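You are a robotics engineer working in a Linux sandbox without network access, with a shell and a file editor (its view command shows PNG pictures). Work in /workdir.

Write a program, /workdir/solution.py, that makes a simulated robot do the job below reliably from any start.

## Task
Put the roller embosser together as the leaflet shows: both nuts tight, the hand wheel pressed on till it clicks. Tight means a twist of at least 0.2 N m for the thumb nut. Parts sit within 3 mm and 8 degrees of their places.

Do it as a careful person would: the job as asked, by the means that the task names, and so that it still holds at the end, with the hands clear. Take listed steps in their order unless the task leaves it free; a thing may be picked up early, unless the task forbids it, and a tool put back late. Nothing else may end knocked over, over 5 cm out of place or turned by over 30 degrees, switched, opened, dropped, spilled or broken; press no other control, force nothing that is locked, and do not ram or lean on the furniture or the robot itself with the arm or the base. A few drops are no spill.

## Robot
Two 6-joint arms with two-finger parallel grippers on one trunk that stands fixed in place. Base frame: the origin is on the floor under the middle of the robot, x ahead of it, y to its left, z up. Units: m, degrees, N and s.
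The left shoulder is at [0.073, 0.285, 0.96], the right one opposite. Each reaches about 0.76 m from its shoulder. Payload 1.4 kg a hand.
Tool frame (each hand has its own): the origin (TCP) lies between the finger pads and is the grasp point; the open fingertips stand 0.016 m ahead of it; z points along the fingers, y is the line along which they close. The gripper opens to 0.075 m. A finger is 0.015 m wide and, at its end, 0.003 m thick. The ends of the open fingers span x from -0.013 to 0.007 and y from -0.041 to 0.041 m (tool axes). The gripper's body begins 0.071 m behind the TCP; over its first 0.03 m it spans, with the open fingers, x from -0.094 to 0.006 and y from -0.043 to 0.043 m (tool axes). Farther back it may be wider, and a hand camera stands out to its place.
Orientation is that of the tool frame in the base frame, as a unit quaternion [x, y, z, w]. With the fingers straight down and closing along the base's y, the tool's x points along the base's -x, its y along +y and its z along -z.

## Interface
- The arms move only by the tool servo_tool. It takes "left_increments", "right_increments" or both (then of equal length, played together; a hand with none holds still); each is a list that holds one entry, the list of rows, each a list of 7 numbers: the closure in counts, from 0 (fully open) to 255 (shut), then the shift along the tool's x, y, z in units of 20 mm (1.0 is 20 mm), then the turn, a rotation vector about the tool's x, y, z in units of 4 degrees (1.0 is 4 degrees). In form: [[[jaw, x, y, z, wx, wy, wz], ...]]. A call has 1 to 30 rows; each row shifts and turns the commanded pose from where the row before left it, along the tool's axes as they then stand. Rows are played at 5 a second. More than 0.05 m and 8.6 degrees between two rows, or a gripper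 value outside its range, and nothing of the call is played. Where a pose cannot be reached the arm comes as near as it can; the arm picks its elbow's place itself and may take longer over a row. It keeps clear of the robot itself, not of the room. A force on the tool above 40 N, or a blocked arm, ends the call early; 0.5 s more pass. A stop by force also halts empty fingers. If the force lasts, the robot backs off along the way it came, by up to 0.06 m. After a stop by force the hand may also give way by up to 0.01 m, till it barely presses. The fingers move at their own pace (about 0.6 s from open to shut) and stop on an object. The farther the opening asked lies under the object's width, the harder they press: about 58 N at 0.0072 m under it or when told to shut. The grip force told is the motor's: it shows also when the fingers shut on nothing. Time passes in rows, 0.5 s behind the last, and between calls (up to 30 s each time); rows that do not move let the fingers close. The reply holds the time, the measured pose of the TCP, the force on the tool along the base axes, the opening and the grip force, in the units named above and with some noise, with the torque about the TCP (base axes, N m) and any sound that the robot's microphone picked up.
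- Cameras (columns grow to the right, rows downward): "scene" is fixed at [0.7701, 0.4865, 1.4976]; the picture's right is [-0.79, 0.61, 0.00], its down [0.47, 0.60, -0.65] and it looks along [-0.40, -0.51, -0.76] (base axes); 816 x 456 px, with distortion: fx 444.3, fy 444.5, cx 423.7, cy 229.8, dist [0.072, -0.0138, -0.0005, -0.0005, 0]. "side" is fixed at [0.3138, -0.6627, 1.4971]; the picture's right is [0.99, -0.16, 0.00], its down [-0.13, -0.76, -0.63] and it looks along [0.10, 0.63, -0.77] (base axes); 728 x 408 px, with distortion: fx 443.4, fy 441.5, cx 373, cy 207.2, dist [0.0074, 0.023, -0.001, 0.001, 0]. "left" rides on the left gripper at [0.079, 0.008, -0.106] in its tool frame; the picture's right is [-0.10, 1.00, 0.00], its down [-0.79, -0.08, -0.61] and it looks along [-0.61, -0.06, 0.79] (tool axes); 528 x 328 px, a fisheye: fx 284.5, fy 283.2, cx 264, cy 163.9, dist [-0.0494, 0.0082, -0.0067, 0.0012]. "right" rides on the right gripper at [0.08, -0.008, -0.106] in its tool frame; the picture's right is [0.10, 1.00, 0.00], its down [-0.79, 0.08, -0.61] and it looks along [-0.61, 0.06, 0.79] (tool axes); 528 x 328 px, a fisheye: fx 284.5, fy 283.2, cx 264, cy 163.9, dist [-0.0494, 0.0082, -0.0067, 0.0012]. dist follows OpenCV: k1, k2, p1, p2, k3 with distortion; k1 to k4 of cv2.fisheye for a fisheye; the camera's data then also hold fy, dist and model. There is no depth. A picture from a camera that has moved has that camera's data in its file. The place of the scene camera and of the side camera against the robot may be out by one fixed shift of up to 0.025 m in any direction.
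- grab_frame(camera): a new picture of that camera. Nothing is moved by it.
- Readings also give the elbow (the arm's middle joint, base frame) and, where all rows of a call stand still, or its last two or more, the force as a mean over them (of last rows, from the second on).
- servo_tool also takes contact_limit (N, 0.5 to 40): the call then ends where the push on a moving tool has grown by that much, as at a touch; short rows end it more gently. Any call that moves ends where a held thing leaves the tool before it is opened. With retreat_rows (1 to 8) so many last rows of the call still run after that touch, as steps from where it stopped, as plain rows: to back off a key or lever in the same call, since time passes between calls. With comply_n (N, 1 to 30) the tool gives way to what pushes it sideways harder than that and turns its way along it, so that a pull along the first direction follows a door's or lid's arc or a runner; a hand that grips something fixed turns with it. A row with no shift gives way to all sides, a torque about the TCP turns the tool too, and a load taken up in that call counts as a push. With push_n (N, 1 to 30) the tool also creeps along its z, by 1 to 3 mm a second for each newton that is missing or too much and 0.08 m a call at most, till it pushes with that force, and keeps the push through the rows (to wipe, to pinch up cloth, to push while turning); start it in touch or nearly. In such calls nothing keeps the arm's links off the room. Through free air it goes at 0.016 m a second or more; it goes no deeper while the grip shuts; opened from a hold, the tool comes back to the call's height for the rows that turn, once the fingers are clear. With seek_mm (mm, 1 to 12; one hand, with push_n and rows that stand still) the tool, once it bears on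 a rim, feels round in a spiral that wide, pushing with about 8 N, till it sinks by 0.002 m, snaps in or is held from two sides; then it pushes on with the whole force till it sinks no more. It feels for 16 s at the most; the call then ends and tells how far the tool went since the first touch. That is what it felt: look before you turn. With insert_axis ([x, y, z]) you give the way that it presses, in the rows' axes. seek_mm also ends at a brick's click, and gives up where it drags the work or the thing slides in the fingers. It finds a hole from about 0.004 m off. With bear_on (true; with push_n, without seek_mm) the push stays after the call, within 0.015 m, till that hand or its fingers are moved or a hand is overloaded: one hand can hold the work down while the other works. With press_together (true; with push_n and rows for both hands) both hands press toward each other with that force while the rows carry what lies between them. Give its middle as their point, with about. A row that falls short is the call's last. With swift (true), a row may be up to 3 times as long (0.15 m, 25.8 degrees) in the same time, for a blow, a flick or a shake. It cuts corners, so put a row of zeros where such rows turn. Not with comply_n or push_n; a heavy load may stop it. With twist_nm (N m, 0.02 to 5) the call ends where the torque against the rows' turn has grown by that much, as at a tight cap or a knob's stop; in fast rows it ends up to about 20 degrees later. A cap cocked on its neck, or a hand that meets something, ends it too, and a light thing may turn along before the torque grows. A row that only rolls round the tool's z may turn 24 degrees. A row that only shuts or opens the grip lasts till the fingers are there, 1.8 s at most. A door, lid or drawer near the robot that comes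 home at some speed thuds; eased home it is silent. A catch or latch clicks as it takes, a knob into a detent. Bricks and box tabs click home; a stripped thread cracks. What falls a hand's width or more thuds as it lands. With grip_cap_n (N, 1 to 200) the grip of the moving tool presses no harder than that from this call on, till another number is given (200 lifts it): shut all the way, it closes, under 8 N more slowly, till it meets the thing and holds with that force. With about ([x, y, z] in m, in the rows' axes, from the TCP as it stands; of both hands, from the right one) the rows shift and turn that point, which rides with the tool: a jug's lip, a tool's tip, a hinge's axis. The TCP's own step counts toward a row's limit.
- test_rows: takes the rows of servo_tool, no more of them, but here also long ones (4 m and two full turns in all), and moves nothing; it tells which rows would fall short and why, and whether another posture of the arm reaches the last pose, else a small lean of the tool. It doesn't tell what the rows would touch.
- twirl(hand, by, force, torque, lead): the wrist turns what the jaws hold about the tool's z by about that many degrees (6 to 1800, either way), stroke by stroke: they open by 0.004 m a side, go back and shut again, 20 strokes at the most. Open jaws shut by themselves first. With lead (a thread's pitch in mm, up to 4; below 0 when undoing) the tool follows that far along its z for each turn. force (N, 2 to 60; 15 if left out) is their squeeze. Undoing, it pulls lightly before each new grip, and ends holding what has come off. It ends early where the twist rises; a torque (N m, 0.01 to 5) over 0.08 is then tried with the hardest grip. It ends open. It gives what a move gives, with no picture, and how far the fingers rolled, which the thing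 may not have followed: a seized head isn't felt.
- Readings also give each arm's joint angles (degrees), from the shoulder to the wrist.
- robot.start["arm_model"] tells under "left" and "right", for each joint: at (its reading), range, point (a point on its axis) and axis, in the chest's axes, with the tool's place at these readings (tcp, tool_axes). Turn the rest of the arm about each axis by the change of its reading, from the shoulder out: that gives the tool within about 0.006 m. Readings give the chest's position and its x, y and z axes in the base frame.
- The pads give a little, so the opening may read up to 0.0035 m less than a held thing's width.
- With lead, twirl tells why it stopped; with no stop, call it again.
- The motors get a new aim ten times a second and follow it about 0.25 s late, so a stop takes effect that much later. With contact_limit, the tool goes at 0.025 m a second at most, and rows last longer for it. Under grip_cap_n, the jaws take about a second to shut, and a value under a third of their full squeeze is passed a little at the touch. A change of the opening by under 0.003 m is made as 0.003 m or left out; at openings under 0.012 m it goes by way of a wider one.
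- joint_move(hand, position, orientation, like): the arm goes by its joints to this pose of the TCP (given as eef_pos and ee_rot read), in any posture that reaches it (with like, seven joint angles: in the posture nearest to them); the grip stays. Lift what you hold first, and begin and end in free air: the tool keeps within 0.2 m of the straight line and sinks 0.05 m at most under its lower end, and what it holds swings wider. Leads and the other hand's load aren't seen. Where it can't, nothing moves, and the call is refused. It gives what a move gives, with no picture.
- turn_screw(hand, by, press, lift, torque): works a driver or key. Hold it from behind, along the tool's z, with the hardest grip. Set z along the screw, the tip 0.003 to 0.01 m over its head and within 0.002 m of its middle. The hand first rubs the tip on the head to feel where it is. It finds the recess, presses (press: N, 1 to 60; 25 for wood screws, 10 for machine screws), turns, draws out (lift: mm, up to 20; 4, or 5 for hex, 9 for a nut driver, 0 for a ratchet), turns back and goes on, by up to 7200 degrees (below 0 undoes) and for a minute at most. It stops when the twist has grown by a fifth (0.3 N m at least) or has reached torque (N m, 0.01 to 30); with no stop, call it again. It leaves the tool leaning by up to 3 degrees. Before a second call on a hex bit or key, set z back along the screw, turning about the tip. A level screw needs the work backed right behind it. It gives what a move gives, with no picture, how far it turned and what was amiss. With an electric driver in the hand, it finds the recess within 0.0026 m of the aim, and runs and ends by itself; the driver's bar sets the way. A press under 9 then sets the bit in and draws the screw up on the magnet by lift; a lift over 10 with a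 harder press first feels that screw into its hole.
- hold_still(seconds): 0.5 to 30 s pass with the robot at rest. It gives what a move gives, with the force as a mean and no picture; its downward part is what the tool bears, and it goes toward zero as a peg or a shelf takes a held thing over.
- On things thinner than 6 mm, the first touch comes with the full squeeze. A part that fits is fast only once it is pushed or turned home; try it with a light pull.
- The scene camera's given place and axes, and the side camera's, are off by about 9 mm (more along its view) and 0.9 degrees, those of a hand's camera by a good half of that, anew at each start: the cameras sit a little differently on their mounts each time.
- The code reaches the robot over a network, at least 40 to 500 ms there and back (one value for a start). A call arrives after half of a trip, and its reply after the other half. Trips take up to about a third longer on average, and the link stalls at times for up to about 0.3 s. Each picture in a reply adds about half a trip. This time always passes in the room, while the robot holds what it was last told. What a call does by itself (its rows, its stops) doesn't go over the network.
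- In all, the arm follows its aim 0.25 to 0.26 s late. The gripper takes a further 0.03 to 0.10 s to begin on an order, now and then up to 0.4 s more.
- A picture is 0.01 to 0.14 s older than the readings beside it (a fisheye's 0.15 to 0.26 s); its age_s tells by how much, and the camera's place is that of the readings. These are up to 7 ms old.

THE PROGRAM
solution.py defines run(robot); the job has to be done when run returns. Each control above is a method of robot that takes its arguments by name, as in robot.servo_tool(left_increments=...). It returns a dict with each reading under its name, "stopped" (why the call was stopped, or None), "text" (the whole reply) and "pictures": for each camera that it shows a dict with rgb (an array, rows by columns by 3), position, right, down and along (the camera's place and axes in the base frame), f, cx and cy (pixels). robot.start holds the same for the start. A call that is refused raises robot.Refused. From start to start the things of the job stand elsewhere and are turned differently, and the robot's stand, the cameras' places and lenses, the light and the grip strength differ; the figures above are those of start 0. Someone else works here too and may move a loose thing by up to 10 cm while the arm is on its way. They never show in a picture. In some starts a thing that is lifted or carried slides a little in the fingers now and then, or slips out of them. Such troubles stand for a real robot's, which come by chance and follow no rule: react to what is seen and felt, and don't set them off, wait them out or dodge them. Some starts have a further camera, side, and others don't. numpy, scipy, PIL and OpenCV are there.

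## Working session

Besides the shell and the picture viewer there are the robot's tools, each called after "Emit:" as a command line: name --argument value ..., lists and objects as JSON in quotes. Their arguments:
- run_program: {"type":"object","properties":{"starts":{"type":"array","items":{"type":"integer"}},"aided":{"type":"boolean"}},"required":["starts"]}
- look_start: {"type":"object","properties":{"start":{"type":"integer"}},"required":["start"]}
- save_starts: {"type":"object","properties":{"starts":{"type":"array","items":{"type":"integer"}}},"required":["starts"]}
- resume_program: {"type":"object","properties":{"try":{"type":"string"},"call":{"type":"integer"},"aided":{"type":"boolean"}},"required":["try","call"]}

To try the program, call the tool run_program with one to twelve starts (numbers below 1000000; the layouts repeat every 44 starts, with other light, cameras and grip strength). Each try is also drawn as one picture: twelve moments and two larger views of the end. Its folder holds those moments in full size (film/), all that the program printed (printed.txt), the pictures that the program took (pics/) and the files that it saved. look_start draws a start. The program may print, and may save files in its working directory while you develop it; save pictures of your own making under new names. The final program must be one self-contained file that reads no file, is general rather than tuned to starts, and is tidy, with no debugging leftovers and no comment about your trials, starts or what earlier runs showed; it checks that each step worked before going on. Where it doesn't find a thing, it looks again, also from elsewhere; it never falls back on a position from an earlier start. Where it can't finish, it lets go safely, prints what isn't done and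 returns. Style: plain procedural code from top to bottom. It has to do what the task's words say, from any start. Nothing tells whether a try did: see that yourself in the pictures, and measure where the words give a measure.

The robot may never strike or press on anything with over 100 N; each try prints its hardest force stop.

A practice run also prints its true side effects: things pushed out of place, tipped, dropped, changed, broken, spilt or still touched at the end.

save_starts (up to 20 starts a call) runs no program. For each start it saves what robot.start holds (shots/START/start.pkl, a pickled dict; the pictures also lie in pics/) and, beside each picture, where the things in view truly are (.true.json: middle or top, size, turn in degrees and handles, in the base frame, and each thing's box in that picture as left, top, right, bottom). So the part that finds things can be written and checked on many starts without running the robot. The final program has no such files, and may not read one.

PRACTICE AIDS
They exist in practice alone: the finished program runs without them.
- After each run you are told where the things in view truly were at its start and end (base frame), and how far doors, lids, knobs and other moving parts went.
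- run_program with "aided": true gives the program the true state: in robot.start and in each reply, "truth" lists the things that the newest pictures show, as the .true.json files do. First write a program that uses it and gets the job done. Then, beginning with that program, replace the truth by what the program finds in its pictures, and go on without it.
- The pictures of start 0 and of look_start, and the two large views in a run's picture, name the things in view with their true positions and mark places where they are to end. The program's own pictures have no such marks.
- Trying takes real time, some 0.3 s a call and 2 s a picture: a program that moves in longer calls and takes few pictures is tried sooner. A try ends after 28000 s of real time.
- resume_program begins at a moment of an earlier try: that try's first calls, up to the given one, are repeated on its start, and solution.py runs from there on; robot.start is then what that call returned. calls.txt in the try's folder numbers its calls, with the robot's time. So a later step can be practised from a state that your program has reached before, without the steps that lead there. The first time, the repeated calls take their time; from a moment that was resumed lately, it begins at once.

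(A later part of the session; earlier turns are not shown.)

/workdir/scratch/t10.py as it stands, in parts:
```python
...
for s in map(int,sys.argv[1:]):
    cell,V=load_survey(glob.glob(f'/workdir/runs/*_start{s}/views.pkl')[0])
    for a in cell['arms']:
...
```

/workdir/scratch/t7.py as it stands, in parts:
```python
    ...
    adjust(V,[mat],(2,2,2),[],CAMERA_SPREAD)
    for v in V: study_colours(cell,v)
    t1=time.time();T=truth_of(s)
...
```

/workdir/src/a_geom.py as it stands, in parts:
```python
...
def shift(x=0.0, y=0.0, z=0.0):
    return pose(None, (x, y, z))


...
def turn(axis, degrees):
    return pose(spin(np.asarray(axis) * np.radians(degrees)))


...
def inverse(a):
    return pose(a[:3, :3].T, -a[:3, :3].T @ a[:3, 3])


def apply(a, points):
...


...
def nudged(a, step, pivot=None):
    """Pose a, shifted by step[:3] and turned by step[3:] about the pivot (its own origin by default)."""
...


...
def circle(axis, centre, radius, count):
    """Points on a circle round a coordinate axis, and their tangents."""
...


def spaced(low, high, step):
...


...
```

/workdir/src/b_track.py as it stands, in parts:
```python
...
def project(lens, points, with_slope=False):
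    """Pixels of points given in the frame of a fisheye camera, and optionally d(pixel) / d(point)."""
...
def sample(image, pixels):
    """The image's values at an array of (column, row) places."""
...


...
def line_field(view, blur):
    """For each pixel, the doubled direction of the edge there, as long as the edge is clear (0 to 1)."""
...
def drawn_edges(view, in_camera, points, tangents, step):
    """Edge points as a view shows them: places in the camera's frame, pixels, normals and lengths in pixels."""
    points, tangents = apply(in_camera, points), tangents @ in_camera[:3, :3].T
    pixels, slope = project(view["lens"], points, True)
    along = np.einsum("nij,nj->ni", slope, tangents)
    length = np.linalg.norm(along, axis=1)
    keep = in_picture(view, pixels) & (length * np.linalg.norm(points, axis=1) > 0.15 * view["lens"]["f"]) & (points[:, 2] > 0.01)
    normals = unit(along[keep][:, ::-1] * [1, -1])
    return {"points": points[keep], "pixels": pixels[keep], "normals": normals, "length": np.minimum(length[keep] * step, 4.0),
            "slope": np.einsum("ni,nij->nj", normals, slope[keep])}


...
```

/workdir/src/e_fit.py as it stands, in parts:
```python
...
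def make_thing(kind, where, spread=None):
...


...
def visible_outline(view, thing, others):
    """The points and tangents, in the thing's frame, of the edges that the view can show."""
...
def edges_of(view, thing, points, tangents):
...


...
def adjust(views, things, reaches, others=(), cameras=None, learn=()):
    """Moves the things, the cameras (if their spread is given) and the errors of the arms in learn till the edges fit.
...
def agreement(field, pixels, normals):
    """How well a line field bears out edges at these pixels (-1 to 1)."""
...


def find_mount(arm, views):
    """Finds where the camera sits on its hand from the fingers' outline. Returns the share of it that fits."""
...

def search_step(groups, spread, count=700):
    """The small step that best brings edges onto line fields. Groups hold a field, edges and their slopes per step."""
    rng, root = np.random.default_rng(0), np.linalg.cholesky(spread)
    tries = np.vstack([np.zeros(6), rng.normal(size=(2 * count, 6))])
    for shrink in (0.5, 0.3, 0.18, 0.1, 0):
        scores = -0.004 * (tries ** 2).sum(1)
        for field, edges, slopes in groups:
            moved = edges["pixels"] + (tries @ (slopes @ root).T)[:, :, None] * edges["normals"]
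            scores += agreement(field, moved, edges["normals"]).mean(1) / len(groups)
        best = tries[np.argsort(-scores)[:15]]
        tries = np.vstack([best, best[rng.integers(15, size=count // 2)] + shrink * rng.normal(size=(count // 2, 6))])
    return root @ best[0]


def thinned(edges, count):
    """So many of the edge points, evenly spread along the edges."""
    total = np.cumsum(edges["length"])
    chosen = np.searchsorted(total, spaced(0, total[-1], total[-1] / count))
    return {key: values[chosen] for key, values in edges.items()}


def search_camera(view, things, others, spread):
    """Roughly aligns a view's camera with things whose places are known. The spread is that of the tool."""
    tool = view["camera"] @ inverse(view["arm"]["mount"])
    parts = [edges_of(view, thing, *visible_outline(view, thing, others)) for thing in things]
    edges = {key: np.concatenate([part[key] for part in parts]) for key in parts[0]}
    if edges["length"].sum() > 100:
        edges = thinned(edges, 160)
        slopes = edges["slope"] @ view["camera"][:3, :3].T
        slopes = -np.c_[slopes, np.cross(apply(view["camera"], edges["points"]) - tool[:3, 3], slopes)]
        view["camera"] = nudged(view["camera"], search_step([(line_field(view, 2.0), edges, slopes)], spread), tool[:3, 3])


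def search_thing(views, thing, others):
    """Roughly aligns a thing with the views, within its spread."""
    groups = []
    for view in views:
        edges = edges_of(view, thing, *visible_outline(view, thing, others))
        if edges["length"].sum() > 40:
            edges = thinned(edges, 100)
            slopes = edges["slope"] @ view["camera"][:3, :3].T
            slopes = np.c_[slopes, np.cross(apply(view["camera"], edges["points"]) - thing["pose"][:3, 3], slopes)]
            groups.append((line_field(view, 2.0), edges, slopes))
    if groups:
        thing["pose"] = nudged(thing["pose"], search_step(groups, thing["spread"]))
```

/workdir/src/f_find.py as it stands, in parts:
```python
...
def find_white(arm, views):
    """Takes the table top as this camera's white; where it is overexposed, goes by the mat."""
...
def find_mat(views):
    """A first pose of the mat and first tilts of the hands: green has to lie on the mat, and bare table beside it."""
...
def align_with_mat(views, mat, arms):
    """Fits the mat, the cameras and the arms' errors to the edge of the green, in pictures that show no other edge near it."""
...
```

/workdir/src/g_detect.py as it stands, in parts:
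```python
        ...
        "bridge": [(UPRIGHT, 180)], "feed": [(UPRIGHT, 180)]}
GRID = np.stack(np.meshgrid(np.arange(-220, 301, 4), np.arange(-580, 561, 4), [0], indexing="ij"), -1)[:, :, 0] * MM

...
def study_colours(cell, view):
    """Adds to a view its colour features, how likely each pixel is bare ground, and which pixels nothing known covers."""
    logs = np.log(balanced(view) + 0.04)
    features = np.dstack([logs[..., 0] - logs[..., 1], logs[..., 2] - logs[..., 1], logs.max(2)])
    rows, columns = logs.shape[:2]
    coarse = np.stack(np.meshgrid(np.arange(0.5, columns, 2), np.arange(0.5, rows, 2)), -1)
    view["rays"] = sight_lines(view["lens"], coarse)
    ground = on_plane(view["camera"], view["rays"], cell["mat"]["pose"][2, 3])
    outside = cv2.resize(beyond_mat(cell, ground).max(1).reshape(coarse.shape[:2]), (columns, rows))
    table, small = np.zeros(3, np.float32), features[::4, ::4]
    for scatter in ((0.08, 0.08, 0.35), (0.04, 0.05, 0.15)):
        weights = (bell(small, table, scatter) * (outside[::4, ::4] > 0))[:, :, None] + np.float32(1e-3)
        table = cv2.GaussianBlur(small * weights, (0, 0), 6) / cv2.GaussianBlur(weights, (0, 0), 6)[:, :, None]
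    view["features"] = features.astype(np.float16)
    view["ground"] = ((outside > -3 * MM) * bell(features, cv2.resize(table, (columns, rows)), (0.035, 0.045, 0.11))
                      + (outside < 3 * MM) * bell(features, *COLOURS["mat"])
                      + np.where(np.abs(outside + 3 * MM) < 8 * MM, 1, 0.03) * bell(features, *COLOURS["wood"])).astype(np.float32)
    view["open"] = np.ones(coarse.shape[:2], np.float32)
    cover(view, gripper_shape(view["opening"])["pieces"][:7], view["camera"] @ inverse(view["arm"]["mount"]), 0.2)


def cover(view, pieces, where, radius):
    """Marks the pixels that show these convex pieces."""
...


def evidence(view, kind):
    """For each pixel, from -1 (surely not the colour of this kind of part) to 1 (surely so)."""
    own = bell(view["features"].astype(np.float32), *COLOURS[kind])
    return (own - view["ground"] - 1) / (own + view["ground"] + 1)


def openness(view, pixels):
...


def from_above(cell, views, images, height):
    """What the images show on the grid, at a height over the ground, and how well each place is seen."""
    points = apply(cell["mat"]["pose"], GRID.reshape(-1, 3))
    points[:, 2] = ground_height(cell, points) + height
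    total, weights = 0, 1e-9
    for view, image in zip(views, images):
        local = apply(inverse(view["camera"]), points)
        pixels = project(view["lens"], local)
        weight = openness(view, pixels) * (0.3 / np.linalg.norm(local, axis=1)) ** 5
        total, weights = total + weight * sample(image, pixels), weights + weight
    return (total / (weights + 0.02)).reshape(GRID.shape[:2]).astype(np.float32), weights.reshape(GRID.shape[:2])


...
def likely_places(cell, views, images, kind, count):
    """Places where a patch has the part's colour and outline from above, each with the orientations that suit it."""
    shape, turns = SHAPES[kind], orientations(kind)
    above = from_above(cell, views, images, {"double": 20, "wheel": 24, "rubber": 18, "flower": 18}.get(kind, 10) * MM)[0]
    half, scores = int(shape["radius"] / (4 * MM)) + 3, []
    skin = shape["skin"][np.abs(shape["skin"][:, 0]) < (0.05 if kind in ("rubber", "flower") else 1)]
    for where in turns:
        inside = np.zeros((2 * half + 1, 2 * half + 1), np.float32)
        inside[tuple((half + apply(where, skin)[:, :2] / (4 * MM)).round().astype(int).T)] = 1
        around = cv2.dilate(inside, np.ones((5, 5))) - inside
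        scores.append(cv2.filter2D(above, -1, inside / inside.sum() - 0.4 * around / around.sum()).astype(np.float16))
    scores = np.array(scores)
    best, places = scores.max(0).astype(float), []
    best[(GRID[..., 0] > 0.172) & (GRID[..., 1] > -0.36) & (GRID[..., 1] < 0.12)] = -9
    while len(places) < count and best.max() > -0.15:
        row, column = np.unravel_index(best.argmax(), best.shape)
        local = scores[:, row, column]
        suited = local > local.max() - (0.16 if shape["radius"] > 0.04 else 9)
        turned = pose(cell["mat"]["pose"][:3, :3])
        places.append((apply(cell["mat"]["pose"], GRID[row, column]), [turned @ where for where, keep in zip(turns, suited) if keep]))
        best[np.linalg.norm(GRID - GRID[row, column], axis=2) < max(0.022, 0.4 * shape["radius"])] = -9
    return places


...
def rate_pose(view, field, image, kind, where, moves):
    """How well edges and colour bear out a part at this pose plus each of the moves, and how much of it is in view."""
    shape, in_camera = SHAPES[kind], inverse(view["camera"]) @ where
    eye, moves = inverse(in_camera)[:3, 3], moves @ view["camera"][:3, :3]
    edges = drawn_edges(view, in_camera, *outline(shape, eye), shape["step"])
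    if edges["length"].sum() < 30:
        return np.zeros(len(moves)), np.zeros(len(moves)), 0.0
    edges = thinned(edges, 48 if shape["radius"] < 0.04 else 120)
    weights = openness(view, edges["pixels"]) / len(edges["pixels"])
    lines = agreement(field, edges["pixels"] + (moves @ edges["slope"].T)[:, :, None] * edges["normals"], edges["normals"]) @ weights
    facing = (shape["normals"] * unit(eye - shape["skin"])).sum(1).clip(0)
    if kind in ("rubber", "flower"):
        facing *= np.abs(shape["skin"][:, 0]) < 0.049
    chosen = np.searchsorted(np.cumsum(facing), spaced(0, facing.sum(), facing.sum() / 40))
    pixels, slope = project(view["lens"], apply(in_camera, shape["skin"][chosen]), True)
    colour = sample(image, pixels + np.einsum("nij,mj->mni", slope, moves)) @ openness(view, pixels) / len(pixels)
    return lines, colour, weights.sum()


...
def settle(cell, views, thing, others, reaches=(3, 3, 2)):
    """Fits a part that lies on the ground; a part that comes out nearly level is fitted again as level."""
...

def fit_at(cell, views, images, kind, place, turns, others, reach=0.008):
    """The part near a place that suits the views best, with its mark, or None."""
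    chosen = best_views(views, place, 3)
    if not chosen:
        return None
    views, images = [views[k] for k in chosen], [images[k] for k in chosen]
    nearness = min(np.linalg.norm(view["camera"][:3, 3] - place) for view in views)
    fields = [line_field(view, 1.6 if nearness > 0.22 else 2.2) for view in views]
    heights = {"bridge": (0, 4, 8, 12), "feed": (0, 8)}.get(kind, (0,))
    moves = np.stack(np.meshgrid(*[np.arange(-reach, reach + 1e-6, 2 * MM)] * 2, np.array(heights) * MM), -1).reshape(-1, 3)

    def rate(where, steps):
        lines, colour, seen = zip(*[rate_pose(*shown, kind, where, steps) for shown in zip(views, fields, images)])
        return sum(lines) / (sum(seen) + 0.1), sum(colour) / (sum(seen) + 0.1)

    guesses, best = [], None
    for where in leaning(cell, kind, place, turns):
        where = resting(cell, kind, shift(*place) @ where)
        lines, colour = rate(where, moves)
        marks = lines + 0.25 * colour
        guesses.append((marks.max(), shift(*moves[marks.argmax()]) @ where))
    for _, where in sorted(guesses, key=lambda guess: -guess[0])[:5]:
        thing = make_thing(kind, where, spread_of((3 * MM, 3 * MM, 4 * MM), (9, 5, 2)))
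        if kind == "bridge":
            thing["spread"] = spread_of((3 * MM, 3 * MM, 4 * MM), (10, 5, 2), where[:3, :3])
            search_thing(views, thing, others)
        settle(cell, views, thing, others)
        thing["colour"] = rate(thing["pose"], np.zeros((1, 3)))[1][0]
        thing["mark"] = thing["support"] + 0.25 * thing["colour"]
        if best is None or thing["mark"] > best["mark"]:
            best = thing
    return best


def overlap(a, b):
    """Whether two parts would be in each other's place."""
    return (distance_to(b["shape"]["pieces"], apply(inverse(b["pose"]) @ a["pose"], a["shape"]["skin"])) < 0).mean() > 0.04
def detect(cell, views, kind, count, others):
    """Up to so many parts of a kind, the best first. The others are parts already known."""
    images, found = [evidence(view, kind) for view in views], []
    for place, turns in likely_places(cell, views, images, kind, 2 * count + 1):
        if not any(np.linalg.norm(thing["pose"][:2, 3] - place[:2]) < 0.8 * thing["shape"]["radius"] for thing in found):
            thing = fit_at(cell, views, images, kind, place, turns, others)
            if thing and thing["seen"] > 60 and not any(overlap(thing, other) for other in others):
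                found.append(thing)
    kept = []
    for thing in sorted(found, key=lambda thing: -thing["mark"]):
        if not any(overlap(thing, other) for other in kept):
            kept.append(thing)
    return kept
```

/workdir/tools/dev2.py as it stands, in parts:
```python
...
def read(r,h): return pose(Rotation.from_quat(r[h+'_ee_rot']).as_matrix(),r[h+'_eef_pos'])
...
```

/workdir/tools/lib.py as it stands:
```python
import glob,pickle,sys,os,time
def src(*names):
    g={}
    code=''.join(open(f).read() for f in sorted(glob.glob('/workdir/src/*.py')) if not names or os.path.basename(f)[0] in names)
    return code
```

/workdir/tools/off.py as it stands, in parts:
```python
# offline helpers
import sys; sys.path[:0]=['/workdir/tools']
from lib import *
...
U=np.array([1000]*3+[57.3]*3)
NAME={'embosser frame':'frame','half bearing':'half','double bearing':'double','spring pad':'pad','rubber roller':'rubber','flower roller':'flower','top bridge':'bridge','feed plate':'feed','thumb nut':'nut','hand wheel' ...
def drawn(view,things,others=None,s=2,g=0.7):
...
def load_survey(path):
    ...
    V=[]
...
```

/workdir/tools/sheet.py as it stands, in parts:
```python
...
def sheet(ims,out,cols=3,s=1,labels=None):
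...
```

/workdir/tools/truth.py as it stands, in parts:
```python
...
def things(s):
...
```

View /workdir/scratch/a.png

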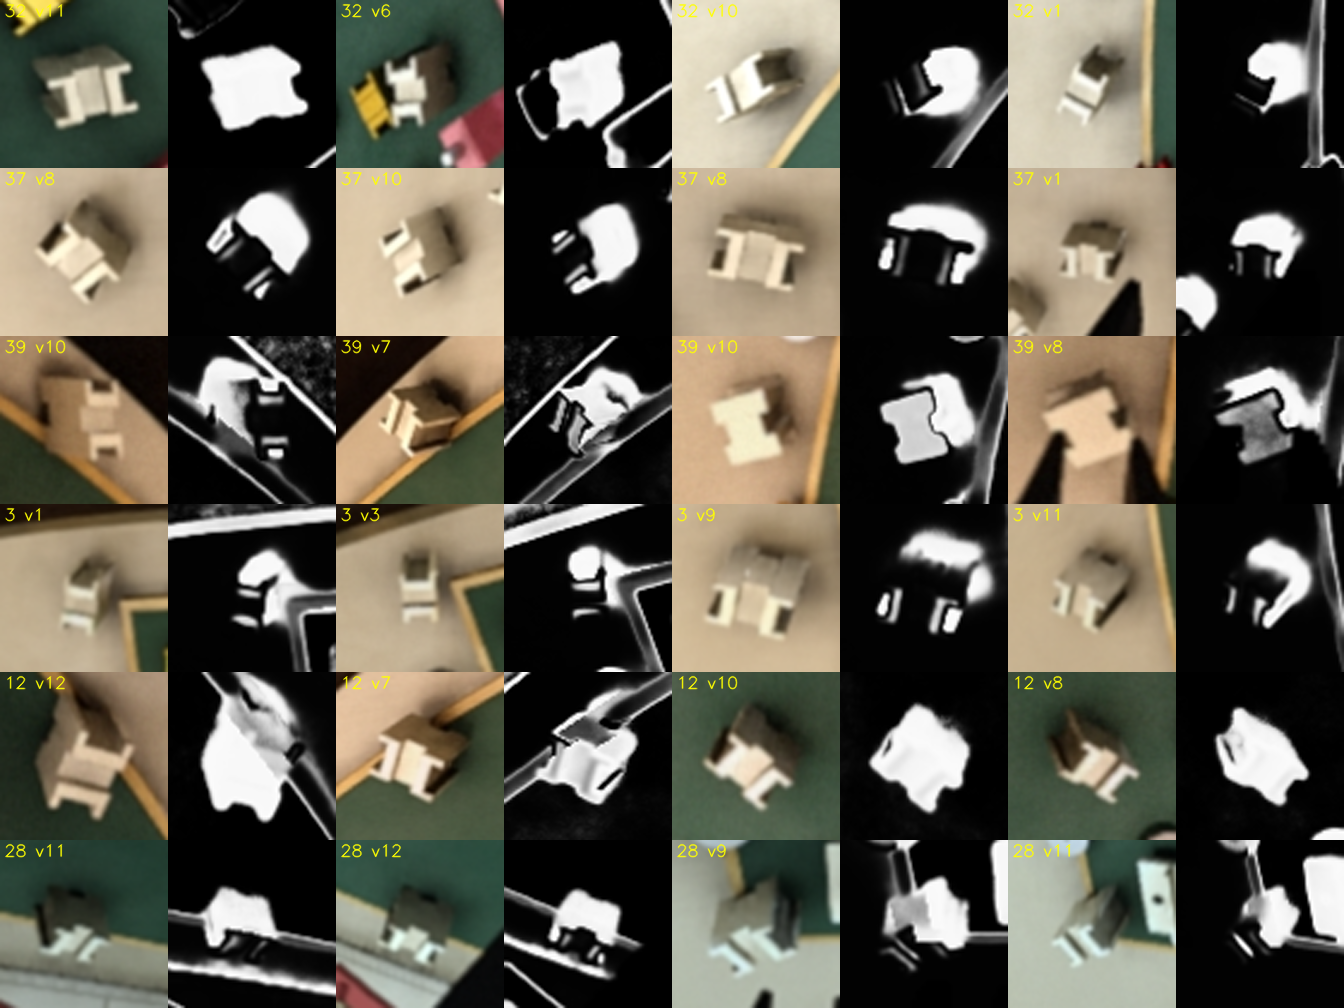

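```bash
cd /workdir && export OMP_NUM_THREADS=1 OPENBLAS_NUM_THREADS=1 && python3 - <<'E'
import re
def sub(f,a,b):
    s=open(f).read(); assert s.count(a)==1,(f,a,s.count(a)); open(f,'w').write(s.replace(a,b))
sub('src/b_track.py','''"slope": np.einsum("ni,nij->nj", normals, slope[keep])}''','''"drift": slope[keep], "slope": np.einsum("ni,nij->nj", normals, slope[keep])}''')
s=open('src/e_fit.py').read()
i=s.index('def search_step')
s=s[:i]+'''def thinned(edges, count):
    """So many of the edge points, evenly spread along the edges."""
    total = np.cumsum(edges["length"])
    chosen = np.searchsorted(total, spaced(0, total[-1], total[-1] / count))
    return {key: values[chosen] for key, values in edges.items()}


def search_step(shown, pivot, spread, count=700):
    """The small step of things that best brings their edges onto the lines of the views. Shown holds views with edges."""
    rng, root, groups = np.random.default_rng(0), np.linalg.cholesky(spread), []
    for view, edges in shown:
        if edges["length"].sum() > 40:
            edges = thinned(edges, 120)
            drift = edges["drift"] @ view["camera"][:3, :3].T
            drift = np.dstack([drift, np.cross((apply(view["camera"], edges["points"]) - pivot)[:, None], drift)])
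            groups.append((line_field(view, 2.0), edges, (drift @ root).reshape(-1, 6)))
    tries = np.vstack([np.zeros(6), rng.normal(size=(2 * count, 6))])
    for shrink in (0.5, 0.3, 0.18, 0.1, 0):
        scores = -0.004 * (tries ** 2).sum(1)
        for field, edges, drift in groups:
            scores += agreement(field, edges["pixels"] + (tries @ drift.T).reshape(len(tries), -1, 2), edges["normals"]).mean(1) / len(groups)
        best = tries[np.argsort(-scores)[:15]]
        tries = np.vstack([best, best[rng.integers(15, size=count // 2)] + shrink * rng.normal(size=(count // 2, 6))])
    return root @ best[0]


def search_camera(view, things, others, spread):
    """Roughly aligns a view's camera with things whose places are known. The spread is that of the tool."""
    pivot = (view["camera"] @ inverse(view["arm"]["mount"]))[:3, 3]
    parts = [edges_of(view, thing, *visible_outline(view, thing, others)) for thing in things]
    edges = {key: np.concatenate([part[key] for part in parts]) for key in parts[0]}
    view["camera"] = nudged(view["camera"], -search_step([(view, edges)], pivot, spread), pivot)


def search_thing(views, thing, others):
    """Roughly aligns a thing with the views, within its spread."""
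    shown = [(view, edges_of(view, thing, *visible_outline(view, thing, others))) for view in views]
    thing["pose"] = nudged(thing["pose"], search_step(shown, thing["pose"][:3, 3], thing["spread"]))
'''
open('src/e_fit.py','w').write(s)
sub('src/g_detect.py','''edges["pixels"] + (moves @ edges["slope"].T)[:, :, None] * edges["normals"], edges["normals"]) @ weights''','''edges["pixels"] + np.einsum("nij,mj->mni", edges["drift"], moves), edges["normals"]) @ weights''')
sub('src/g_detect.py','''    return (own - view["ground"] - 1) / (own + view["ground"] + 1)''','''    return cv2.morphologyEx((own - view["ground"] - 1) / (own + view["ground"] + 1), cv2.MORPH_OPEN, np.ones((3, 3)))''')
sub('src/g_detect.py','''    rows, columns = logs.shape[:2]
''','''    features[view["rgb"].max(2) > 245, 1] *= 1.5
    rows, columns = logs.shape[:2]
''')
sub('src/g_detect.py','''view["camera"] @ inverse(view["arm"]["mount"]), 0.2)
''','''view["camera"] @ inverse(view["arm"]["mount"]), 0.2)
    for thing in cell["fixed"][1:] + cell["things"]:
        cover(view, thing["shape"]["pieces"], thing["pose"], thing["shape"]["radius"])
''')
sub('src/g_detect.py','np.arange(-220, 301, 4)','np.arange(-204, 261, 4)')
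sub('src/g_detect.py','''    for place, turns in likely_places(cell, views, images, kind, 2 * count + 1):
        if not any(np.linalg.norm(thing["pose"][:2, 3] - place[:2]) < 0.8 * thing["shape"]["radius"] for thing in found):
            thing = fit_at(cell, views, images, kind, place, turns, others)
''','''    for place, turns in likely_places(cell, views, images, kind, 3 * count + 3):
        sure = [thing for thing in found if thing["support"] > LEAST_SUPPORT[kind] + 0.1]
        if len(sure) < count and not any(np.linalg.norm(thing["pose"][:2, 3] - place[:2]) < thing["shape"]["radius"] for thing in sure):
            thing = fit_at(cell, views, images, kind, place, turns, others, 0.018 if kind == "double" else 0.008)
''')
sub('src/g_detect.py','''GRID = ''','''LEAST_SUPPORT = {"frame": 0.25, "bridge": 0.35, "rubber": 0.25, "flower": 0.25, "feed": 0.35, "wheel": 0.35,
                 "pad": 0.28, "half": 0.25, "double": 0.3, "nut": 0.45}
GRID = ''')
sub('src/g_detect.py','best.max() > -0.15','best.max() > -0.35')
sub('src/g_detect.py','''        marks = lines + 0.25 * colour
''','''        marks = lines + colour_weight * colour
''')
sub('src/g_detect.py','''thing["support"] + 0.25 * thing["colour"]''','''thing["support"] + colour_weight * thing["colour"]''')
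sub('src/g_detect.py','''    heights = {"bridge"''','''    colour_weight = 0.08 if kind == "double" else 0.25
    heights = {"bridge"''')
sub('scratch/t7.py',"    for v in V: study_colours(cell,v)","    cell['fixed']=[make_thing('ground',mat['pose']),make_thing('rests',mat['pose'])]\n    for v in V: study_colours(cell,v)")
E
(python3 scratch/t7.py 32 37 39 3 12 28 > scratch/o1.txt &  python3 scratch/t7.py 1 6 9 16 19 26 > scratch/o2.txt; wait); cat scratch/o1.txt scratch/o2.txt
```

```text
32 3+10s mat 0.90 frame: 0.49/0.8 bridge: 0.72/0.9 rubber: 0.34/0.8!!(20,0|90) [0.35/0.6] flower: 0.51/0.7 feed: 0.71/1.2 wheel: 0.67/0.8 pad: 0.60/0.6 0.60/0.6 half: 0.58/0.6 0.48/0.5 0.47/0.5 0.46/0.2!!(4,158|0) double: 0.55/0.9 0.23/0.6!!(525,90|0) [0.22/0.4] nut: 0.84/0.7 0.77/0.5
37 3+10s mat 0.92 frame: 0.52/0.8 bridge: 0.65/0.9 rubber: 0.28/0.9 [0.17/-0.1] flower: 0.35/0.6 feed: 0.66/1.0 wheel: 0.69/0.8 pad: 0.60/0.6 0.62/0.4 half: 0.57/0.6 0.60/0.5 0.56/0.5 0.51/0.7 double: 0.57/0.0 0.57/-0.1 [0.27/0.3] nut: 0.87/0.4 0.78/0.5
39 3+11s mat 0.89 frame: 0.51/0.5 bridge: 0.71/0.8 rubber: 0.40/0.8!!(20,0|90) flower: 0.35/0.5 feed: 0.59/1.0 wheel: 0.57/0.7 pad: 0.56/0.6 0.49/0.7 half: 0.52/0.4 0.45/0.4 0.43/0.4 0.41/0.3 double: 0.42/0.3 0.29/0.4!!(487,90|20) [0.28/0.3] nut: 0.74/0.4 0.32/1.0!!(623,0|0) [0.34/-0.0]
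3 3+12s mat 0.82 frame: 0.46/0.8 bridge: 0.71/0.8 rubber: 0.36/0.9 flower: 0.51/0.8 feed: 0.57/1.2 wheel: 0.59/1.0 pad: 0.47/0.6 0.46/0.4 half: 0.52/0.5 0.44/0.7 0.45/0.5 0.34/0.6 double: 0.41/-0.1!!(465,132|0) 0.38/-0.1 [0.35/-0.1] nut: 0.72/0.7 0.61/0.7!!(6,0|0)
12 3+13s mat 0.87 frame: 0.58/0.7 bridge: 0.67/0.7 rubber: 0.28/0.8 [0.15/0.1] flower: 0.41/0.7 feed: 0.61/0.9 wheel: 0.66/0.6 pad: 0.51/0.6 0.57/0.3 half: 0.55/0.5 0.53/0.5 !!MISSING double: 0.53/0.4 0.48/0.7 [0.24/-0.1] nut: 0.78/0.7 0.85/0.3
28 4+26s mat 0.78 frame: 0.35/0.7 bridge: 0.70/0.9 rubber: 0.22/0.8!!(20,0|90) [0.21/0.7] flower: 0.25/0.7 feed: 0.62/1.1!!(6,0|0) wheel: 0.38/0.8!!(6,0|90) [0.08/-0.9] pad: 0.54/0.6 0.44/0.5!!(6,0|0) half: 0.47/0.2!!(6,180|180) 0.36/0.5!!(8,0|0) 0.29/0.4!!(7,180|180) 0.36/-0.1!!(6,0|0) double: 0.49/0.0 0.40/0.3 [0.16/0.4] nut: 0.71/0.1 0.57/0.5!!(936,90|29)
1 3+12s mat 0.91 frame: 0.56/0.9 bridge: 0.71/0.8 rubber: 0.24/0.7 [0.18/0.4] flower: 0.44/0.6 feed: 0.62/1.1 wheel: 0.73/0.9 pad: 0.54/0.8 0.61/0.5 half: 0.58/0.5 0.56/0.5 0.57/0.3 0.50/0.4 double: 0.55/0.8 0.17/0.2!!(428,0|0) [0.16/0.2] nut: 0.83/0.6 0.45/0.8!!(606,90|0) [0.39/0.7]
6 3+10s mat 0.93 frame: 0.52/0.9 bridge: 0.70/0.7 rubber: 0.47/0.9 flower: 0.54/0.6 feed: 0.60/1.0 wheel: 0.71/0.8 pad: 0.55/0.8 0.59/0.6 half: 0.59/0.6 0.54/0.6 0.46/0.6 0.53/0.3!!(2,180|0) double: 0.45/-0.3 0.22/0.3!!(435,90|90) [0.16/0.2] nut: 0.79/0.6 0.38/0.6!!(498,90|0) [0.24/0.9]
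9 3+12s mat 0.86 frame: 0.47/0.8 bridge: 0.57/0.9 rubber: 0.41/0.8 flower: 0.46/0.6 feed: 0.61/1.0 wheel: 0.70/0.6 pad: 0.64/0.5 0.51/0.7 half: 0.59/0.4!!(2,180|0) 0.55/0.3 0.48/0.6 0.43/-0.1 double: 0.43/0.0 0.19/0.5!!(556,90|0) [0.19/0.1] nut: 0.87/0.4 0.72/0.1
16 3+8s mat 0.91 frame: 0.52/0.6 bridge: 0.73/0.9 rubber: 0.39/0.8!!(20,0|90) flower: 0.38/0.7 feed: 0.69/1.2 wheel: 0.59/0.6 pad: 0.58/0.4 0.51/0.7 half: 0.53/0.5 0.47/0.7 0.50/0.5 0.43/0.5!!(1,180|0) double: 0.56/0.8 0.26/0.7!!(247,0|0) [0.24/0.4] nut: 0.87/0.8 0.78/0.0
19 3+11s mat 0.88 frame: 0.54/0.7 bridge: 0.65/0.9 rubber: 0.34/0.9!!(20,0|90) [0.24/0.8] flower: 0.46/0.7 feed: 0.67/1.2 wheel: 0.57/0.7 pad: 0.51/0.7 0.47/0.4 half: 0.49/0.7 0.51/0.5!!(1,180|0) 0.43/0.6 0.43/0.4 double: 0.52/0.9 0.33/0.7!!(130,0|0) [0.30/0.8] nut: 0.81/0.8 0.78/0.8
26 4+13s mat 0.91 frame: 0.55/0.7 bridge: 0.52/0.8 rubber: 0.35/0.8!!(20,0|90) [0.24/0.0] flower: 0.49/0.6 feed: 0.64/1.2 wheel: 0.73/0.7 pad: 0.58/0.6 0.57/0.6 half: 0.60/0.6 0.53/0.6 0.53/0.6 0.30/0.2!!(3,157|45) [0.27/0.2] double: 0.61/0.8 0.52/0.7 nut: 0.73/0.3 0.33/-0.5!!(862,90|0)
```

```bash
cd /workdir && export OMP_NUM_THREADS=1 OPENBLAS_NUM_THREADS=1 && cat > scratch/t8.py <<'E'
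import sys; sys.path[:0]=['/workdir/tools']
from off import *
ims=[];lab=[];K=sys.argv[1]
for s in map(int,sys.argv[2:]):
    cell,V=load_survey(glob.glob(f'/workdir/runs/*_start{s}/views.pkl')[0])
    for a in cell['arms']:
        mine=[v for v in V if v['arm'] is a];find_mount(a,mine[:4]);find_white(a,mine)
    cell['mat']=mat=find_mat(V);align_with_mat(V,mat,cell['arms']);adjust(V,[mat],(2,2,2),[],CAMERA_SPREAD)
    cell['fixed']=[make_thing('ground',mat['pose']),make_thing('rests',mat['pose'])]
    for v in V: study_colours(cell,v)
    T=truth_of(s);things=[]
    w=[t for t in T if t['name']=='hand wheel'][0];M=shift(*w['centre'])@turn(Z,w['yaw']+180)@shift(-.026,.19,-.024)
    for kind,n in COUNTS.items():
        if kind==K: break
        for f in detect(cell,V,kind,n,things)[:n]:
            things.append(f)
            for v in V: cover(v,f['shape']['pieces'],f['pose'],f['shape']['radius'])
    E=[evidence(v,K) for v in V];a,wt=from_above(cell,V,E,.015)
    im=cv2.resize(np.dstack([(a+1)*127,(a+1)*127,np.where(wt<0.3,200,(a+1)*127)]).clip(0,255).astype(np.uint8),None,fx=2,fy=2)
    px=lambda p:(int((p[1]-GRID[0,0,1])*500),int((p[0]-GRID[0,0,0])*500))
    for t in T:
        if NAME.get(t['name'])==K: cv2.circle(im,px(apply(inverse(M),t['centre'])),12,(0,255,0),1)
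    for i,(p,_) in enumerate(likely_places(cell,V,E,K,9)): cv2.putText(im,str(i),px(apply(inverse(mat['pose']),p)),0,.4,(255,0,0),1)
    ims.append(im);lab.append(s)
sheet(ims,'/workdir/scratch/a.png',2,1.2,lab)
E
python3 scratch/t8.py double 32 39 1 6 9 16 19 3
```

```text
(no output)
```

View /workdir/scratch/a.png

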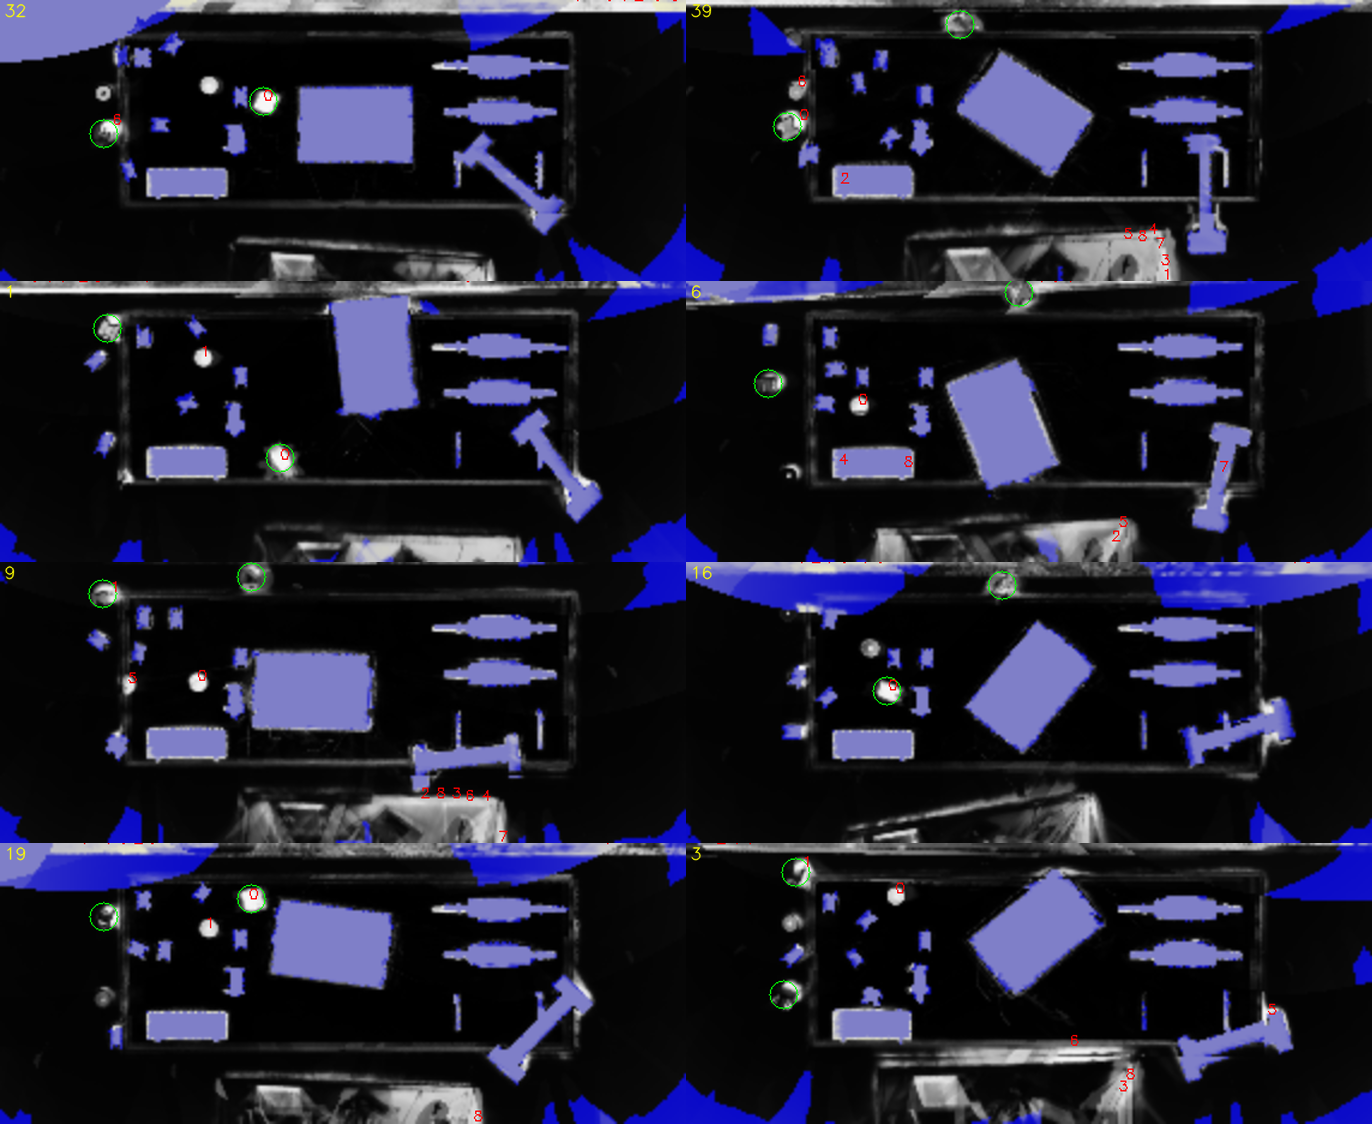

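```bash
cd /workdir && export OMP_NUM_THREADS=1 OPENBLAS_NUM_THREADS=1 && cat > tools/ed.py <<'E'
def sub(f,a,b):
    f='/workdir/src/'+f if '/' not in f else f
    s=open(f).read(); assert s.count(a)==1,(f,a,s.count(a)); open(f,'w').write(s.replace(a,b))
def redef(f,name,new):
    """replace the top-level function `name`"""
    import re
    f='/workdir/src/'+f if '/' not in f else f
    s=open(f).read(); m=re.search(r'^def '+name+r'\(.*?(?=\n\n\n|\Z)',s,re.S|re.M); assert m,name
    end='\n' if m.end()==len(s) else ''
    open(f,'w').write(s[:m.start()]+new.strip('\n')+end+s[m.end():])
E
python3 - <<'E'
import sys; sys.path.insert(0,'/workdir/tools')
from ed import *
sub('g_detect.py','(total / (weights + 0.02))','((total - 0.02) / (weights + 0.02))')
sub('g_detect.py','''    half, scores = int''','''    if shape["radius"] < 0.04:
        above -= np.maximum(*[cv2.morphologyEx(above, cv2.MORPH_OPEN, np.ones(size)) for size in ((1, 19), (19, 1))]) + 1
    half, scores = int''')
sub('g_detect.py','(GRID[..., 1] > -0.36) & (GRID[..., 1] < 0.12)','(GRID[..., 1] > -0.36) & (GRID[..., 1] < 0.12 + 0.12 * (shape["radius"] < 0.04))')
sub('g_detect.py','best.max() > -0.35','best.max() > -0.45')
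sub('g_detect.py','''            best = thing
    return best
''','''            best = thing
    if kind == "rubber" and bareness(views, apply(best["pose"], STUB)) > bareness(views, apply(best["pose"], -STUB)):
        best["pose"] = best["pose"] @ turn(Z, 180)
        settle(cell, views, best, others)
    return best
''')
sub('g_detect.py','''def fit_at(''','''def bareness(views, points):
    """How much the views show of bare ground where these points are."""
    pixels = [project(view["lens"], apply(inverse(view["camera"]), points)) for view in views]
    bare = [sample(view["ground"] / (view["ground"] + 20), places) - 0.5 for view, places in zip(views, pixels)]
    return sum(values @ openness(view, places) for view, places, values in zip(views, pixels, bare))


def fit_at(''')
sub('g_detect.py','GRID = ','STUB = np.outer(np.arange(96, 110), X) * MM\nGRID = ')
E
(python3 scratch/t7.py 32 37 39 3 12 28 > scratch/o1.txt &  python3 scratch/t7.py 1 6 9 16 19 26 > scratch/o2.txt; wait); cat scratch/o1.txt scratch/o2.txt | sed -e 's/frame.*rubber/rubber/' -e 's/flower.*half/half/'; python3 scratch/t8.py half 12 28
```

```text
32 3+9s mat 0.90 rubber: 0.43/0.8 half: 0.58/0.6 0.48/0.5 0.47/0.5 0.46/0.2!!(4,158|0) double: 0.55/0.9 0.25/0.4!!(214,90|0) [0.22/0.4] nut: 0.84/0.7 0.77/0.5
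37 3+9s mat 0.92 rubber: 0.28/0.9 [0.21/0.4] half: 0.57/0.6 0.60/0.5 0.56/0.5 0.51/0.7 double: 0.57/0.0 0.57/-0.1 [0.14/-0.0] nut: 0.87/0.4 0.78/0.5
39 3+8s mat 0.89 rubber: 0.43/0.8 half: 0.52/0.4 0.45/0.4 0.43/0.4 0.41/0.3 double: 0.55/-0.2 0.42/0.3 [0.24/-0.3] nut: 0.74/0.4 0.68/-0.0
3 3+14s mat 0.82 rubber: 0.36/0.9 half: 0.52/0.5 0.44/0.7 0.45/0.5 0.34/0.6 [0.32/-0.6] double: 0.49/-0.3 0.38/-0.1 [0.22/0.2] nut: 0.72/0.7 0.61/0.7!!(6,0|0)
12 3+7s mat 0.87 rubber: 0.41/0.8 half: 0.55/0.5 0.53/0.5 0.51/-0.0 0.44/-0.1 double: 0.56/0.5 0.48/0.7 [0.18/0.1] nut: 0.78/0.7 0.85/0.3
28 3+22s mat 0.78 rubber: 0.34/0.9 [0.19/0.7] half: 0.47/0.2!!(6,180|180) 0.36/0.5!!(8,0|0) 0.29/0.4!!(7,180|180) 0.36/-0.1!!(6,0|0) double: 0.49/0.0 0.40/0.3 [0.20/-0.0] nut: 0.71/0.1 0.60/0.2
1 3+8s mat 0.91 rubber: 0.24/0.7 [0.20/0.2] half: 0.58/0.5 0.56/0.5 0.57/0.3 0.50/0.4 double: 0.55/0.8 0.44/0.2 [0.16/0.2] nut: 0.83/0.6 0.67/-0.4
6 3+9s mat 0.93 rubber: 0.47/0.9 half: 0.59/0.6 0.54/0.6 0.46/0.6 0.53/0.3!!(2,180|0) double: 0.45/-0.3 0.24/-0.5!!(150,84|0) [0.25/-0.8] nut: 0.79/0.6 0.18/0.4!!(335,90|0) [0.31/-0.3]
9 3+9s mat 0.86 rubber: 0.41/0.8 half: 0.59/0.4!!(2,180|0) 0.55/0.3 0.48/0.6 0.43/-0.1 double: 0.43/0.0 0.29/-0.4!!(18,90|0) [0.17/-0.0] nut: 0.87/0.4 0.72/0.1
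16 3+10s mat 0.91 rubber: 0.42/0.8 half: 0.53/0.5 0.47/0.7 0.51/0.5 0.43/0.5!!(1,180|0) double: 0.56/0.8 0.49/-0.1 [0.33/-0.1] nut: 0.87/0.8 0.78/0.0
19 3+7s mat 0.88 rubber: 0.39/0.9 half: 0.49/0.7 0.51/0.5!!(1,180|0) 0.43/0.6 0.43/0.4 double: 0.52/0.9 0.40/0.1!!(17,88|0) [0.15/0.3] nut: 0.81/0.8 0.78/0.8
26 3+10s mat 0.91 rubber: 0.38/0.8 half: 0.60/0.6 0.53/0.6 0.53/0.6 0.30/0.2!!(3,157|45) [0.27/-0.4] double: 0.61/0.8 0.52/0.7 nut: 0.73/0.3 0.64/-0.3 [0.33/-0.5]
```

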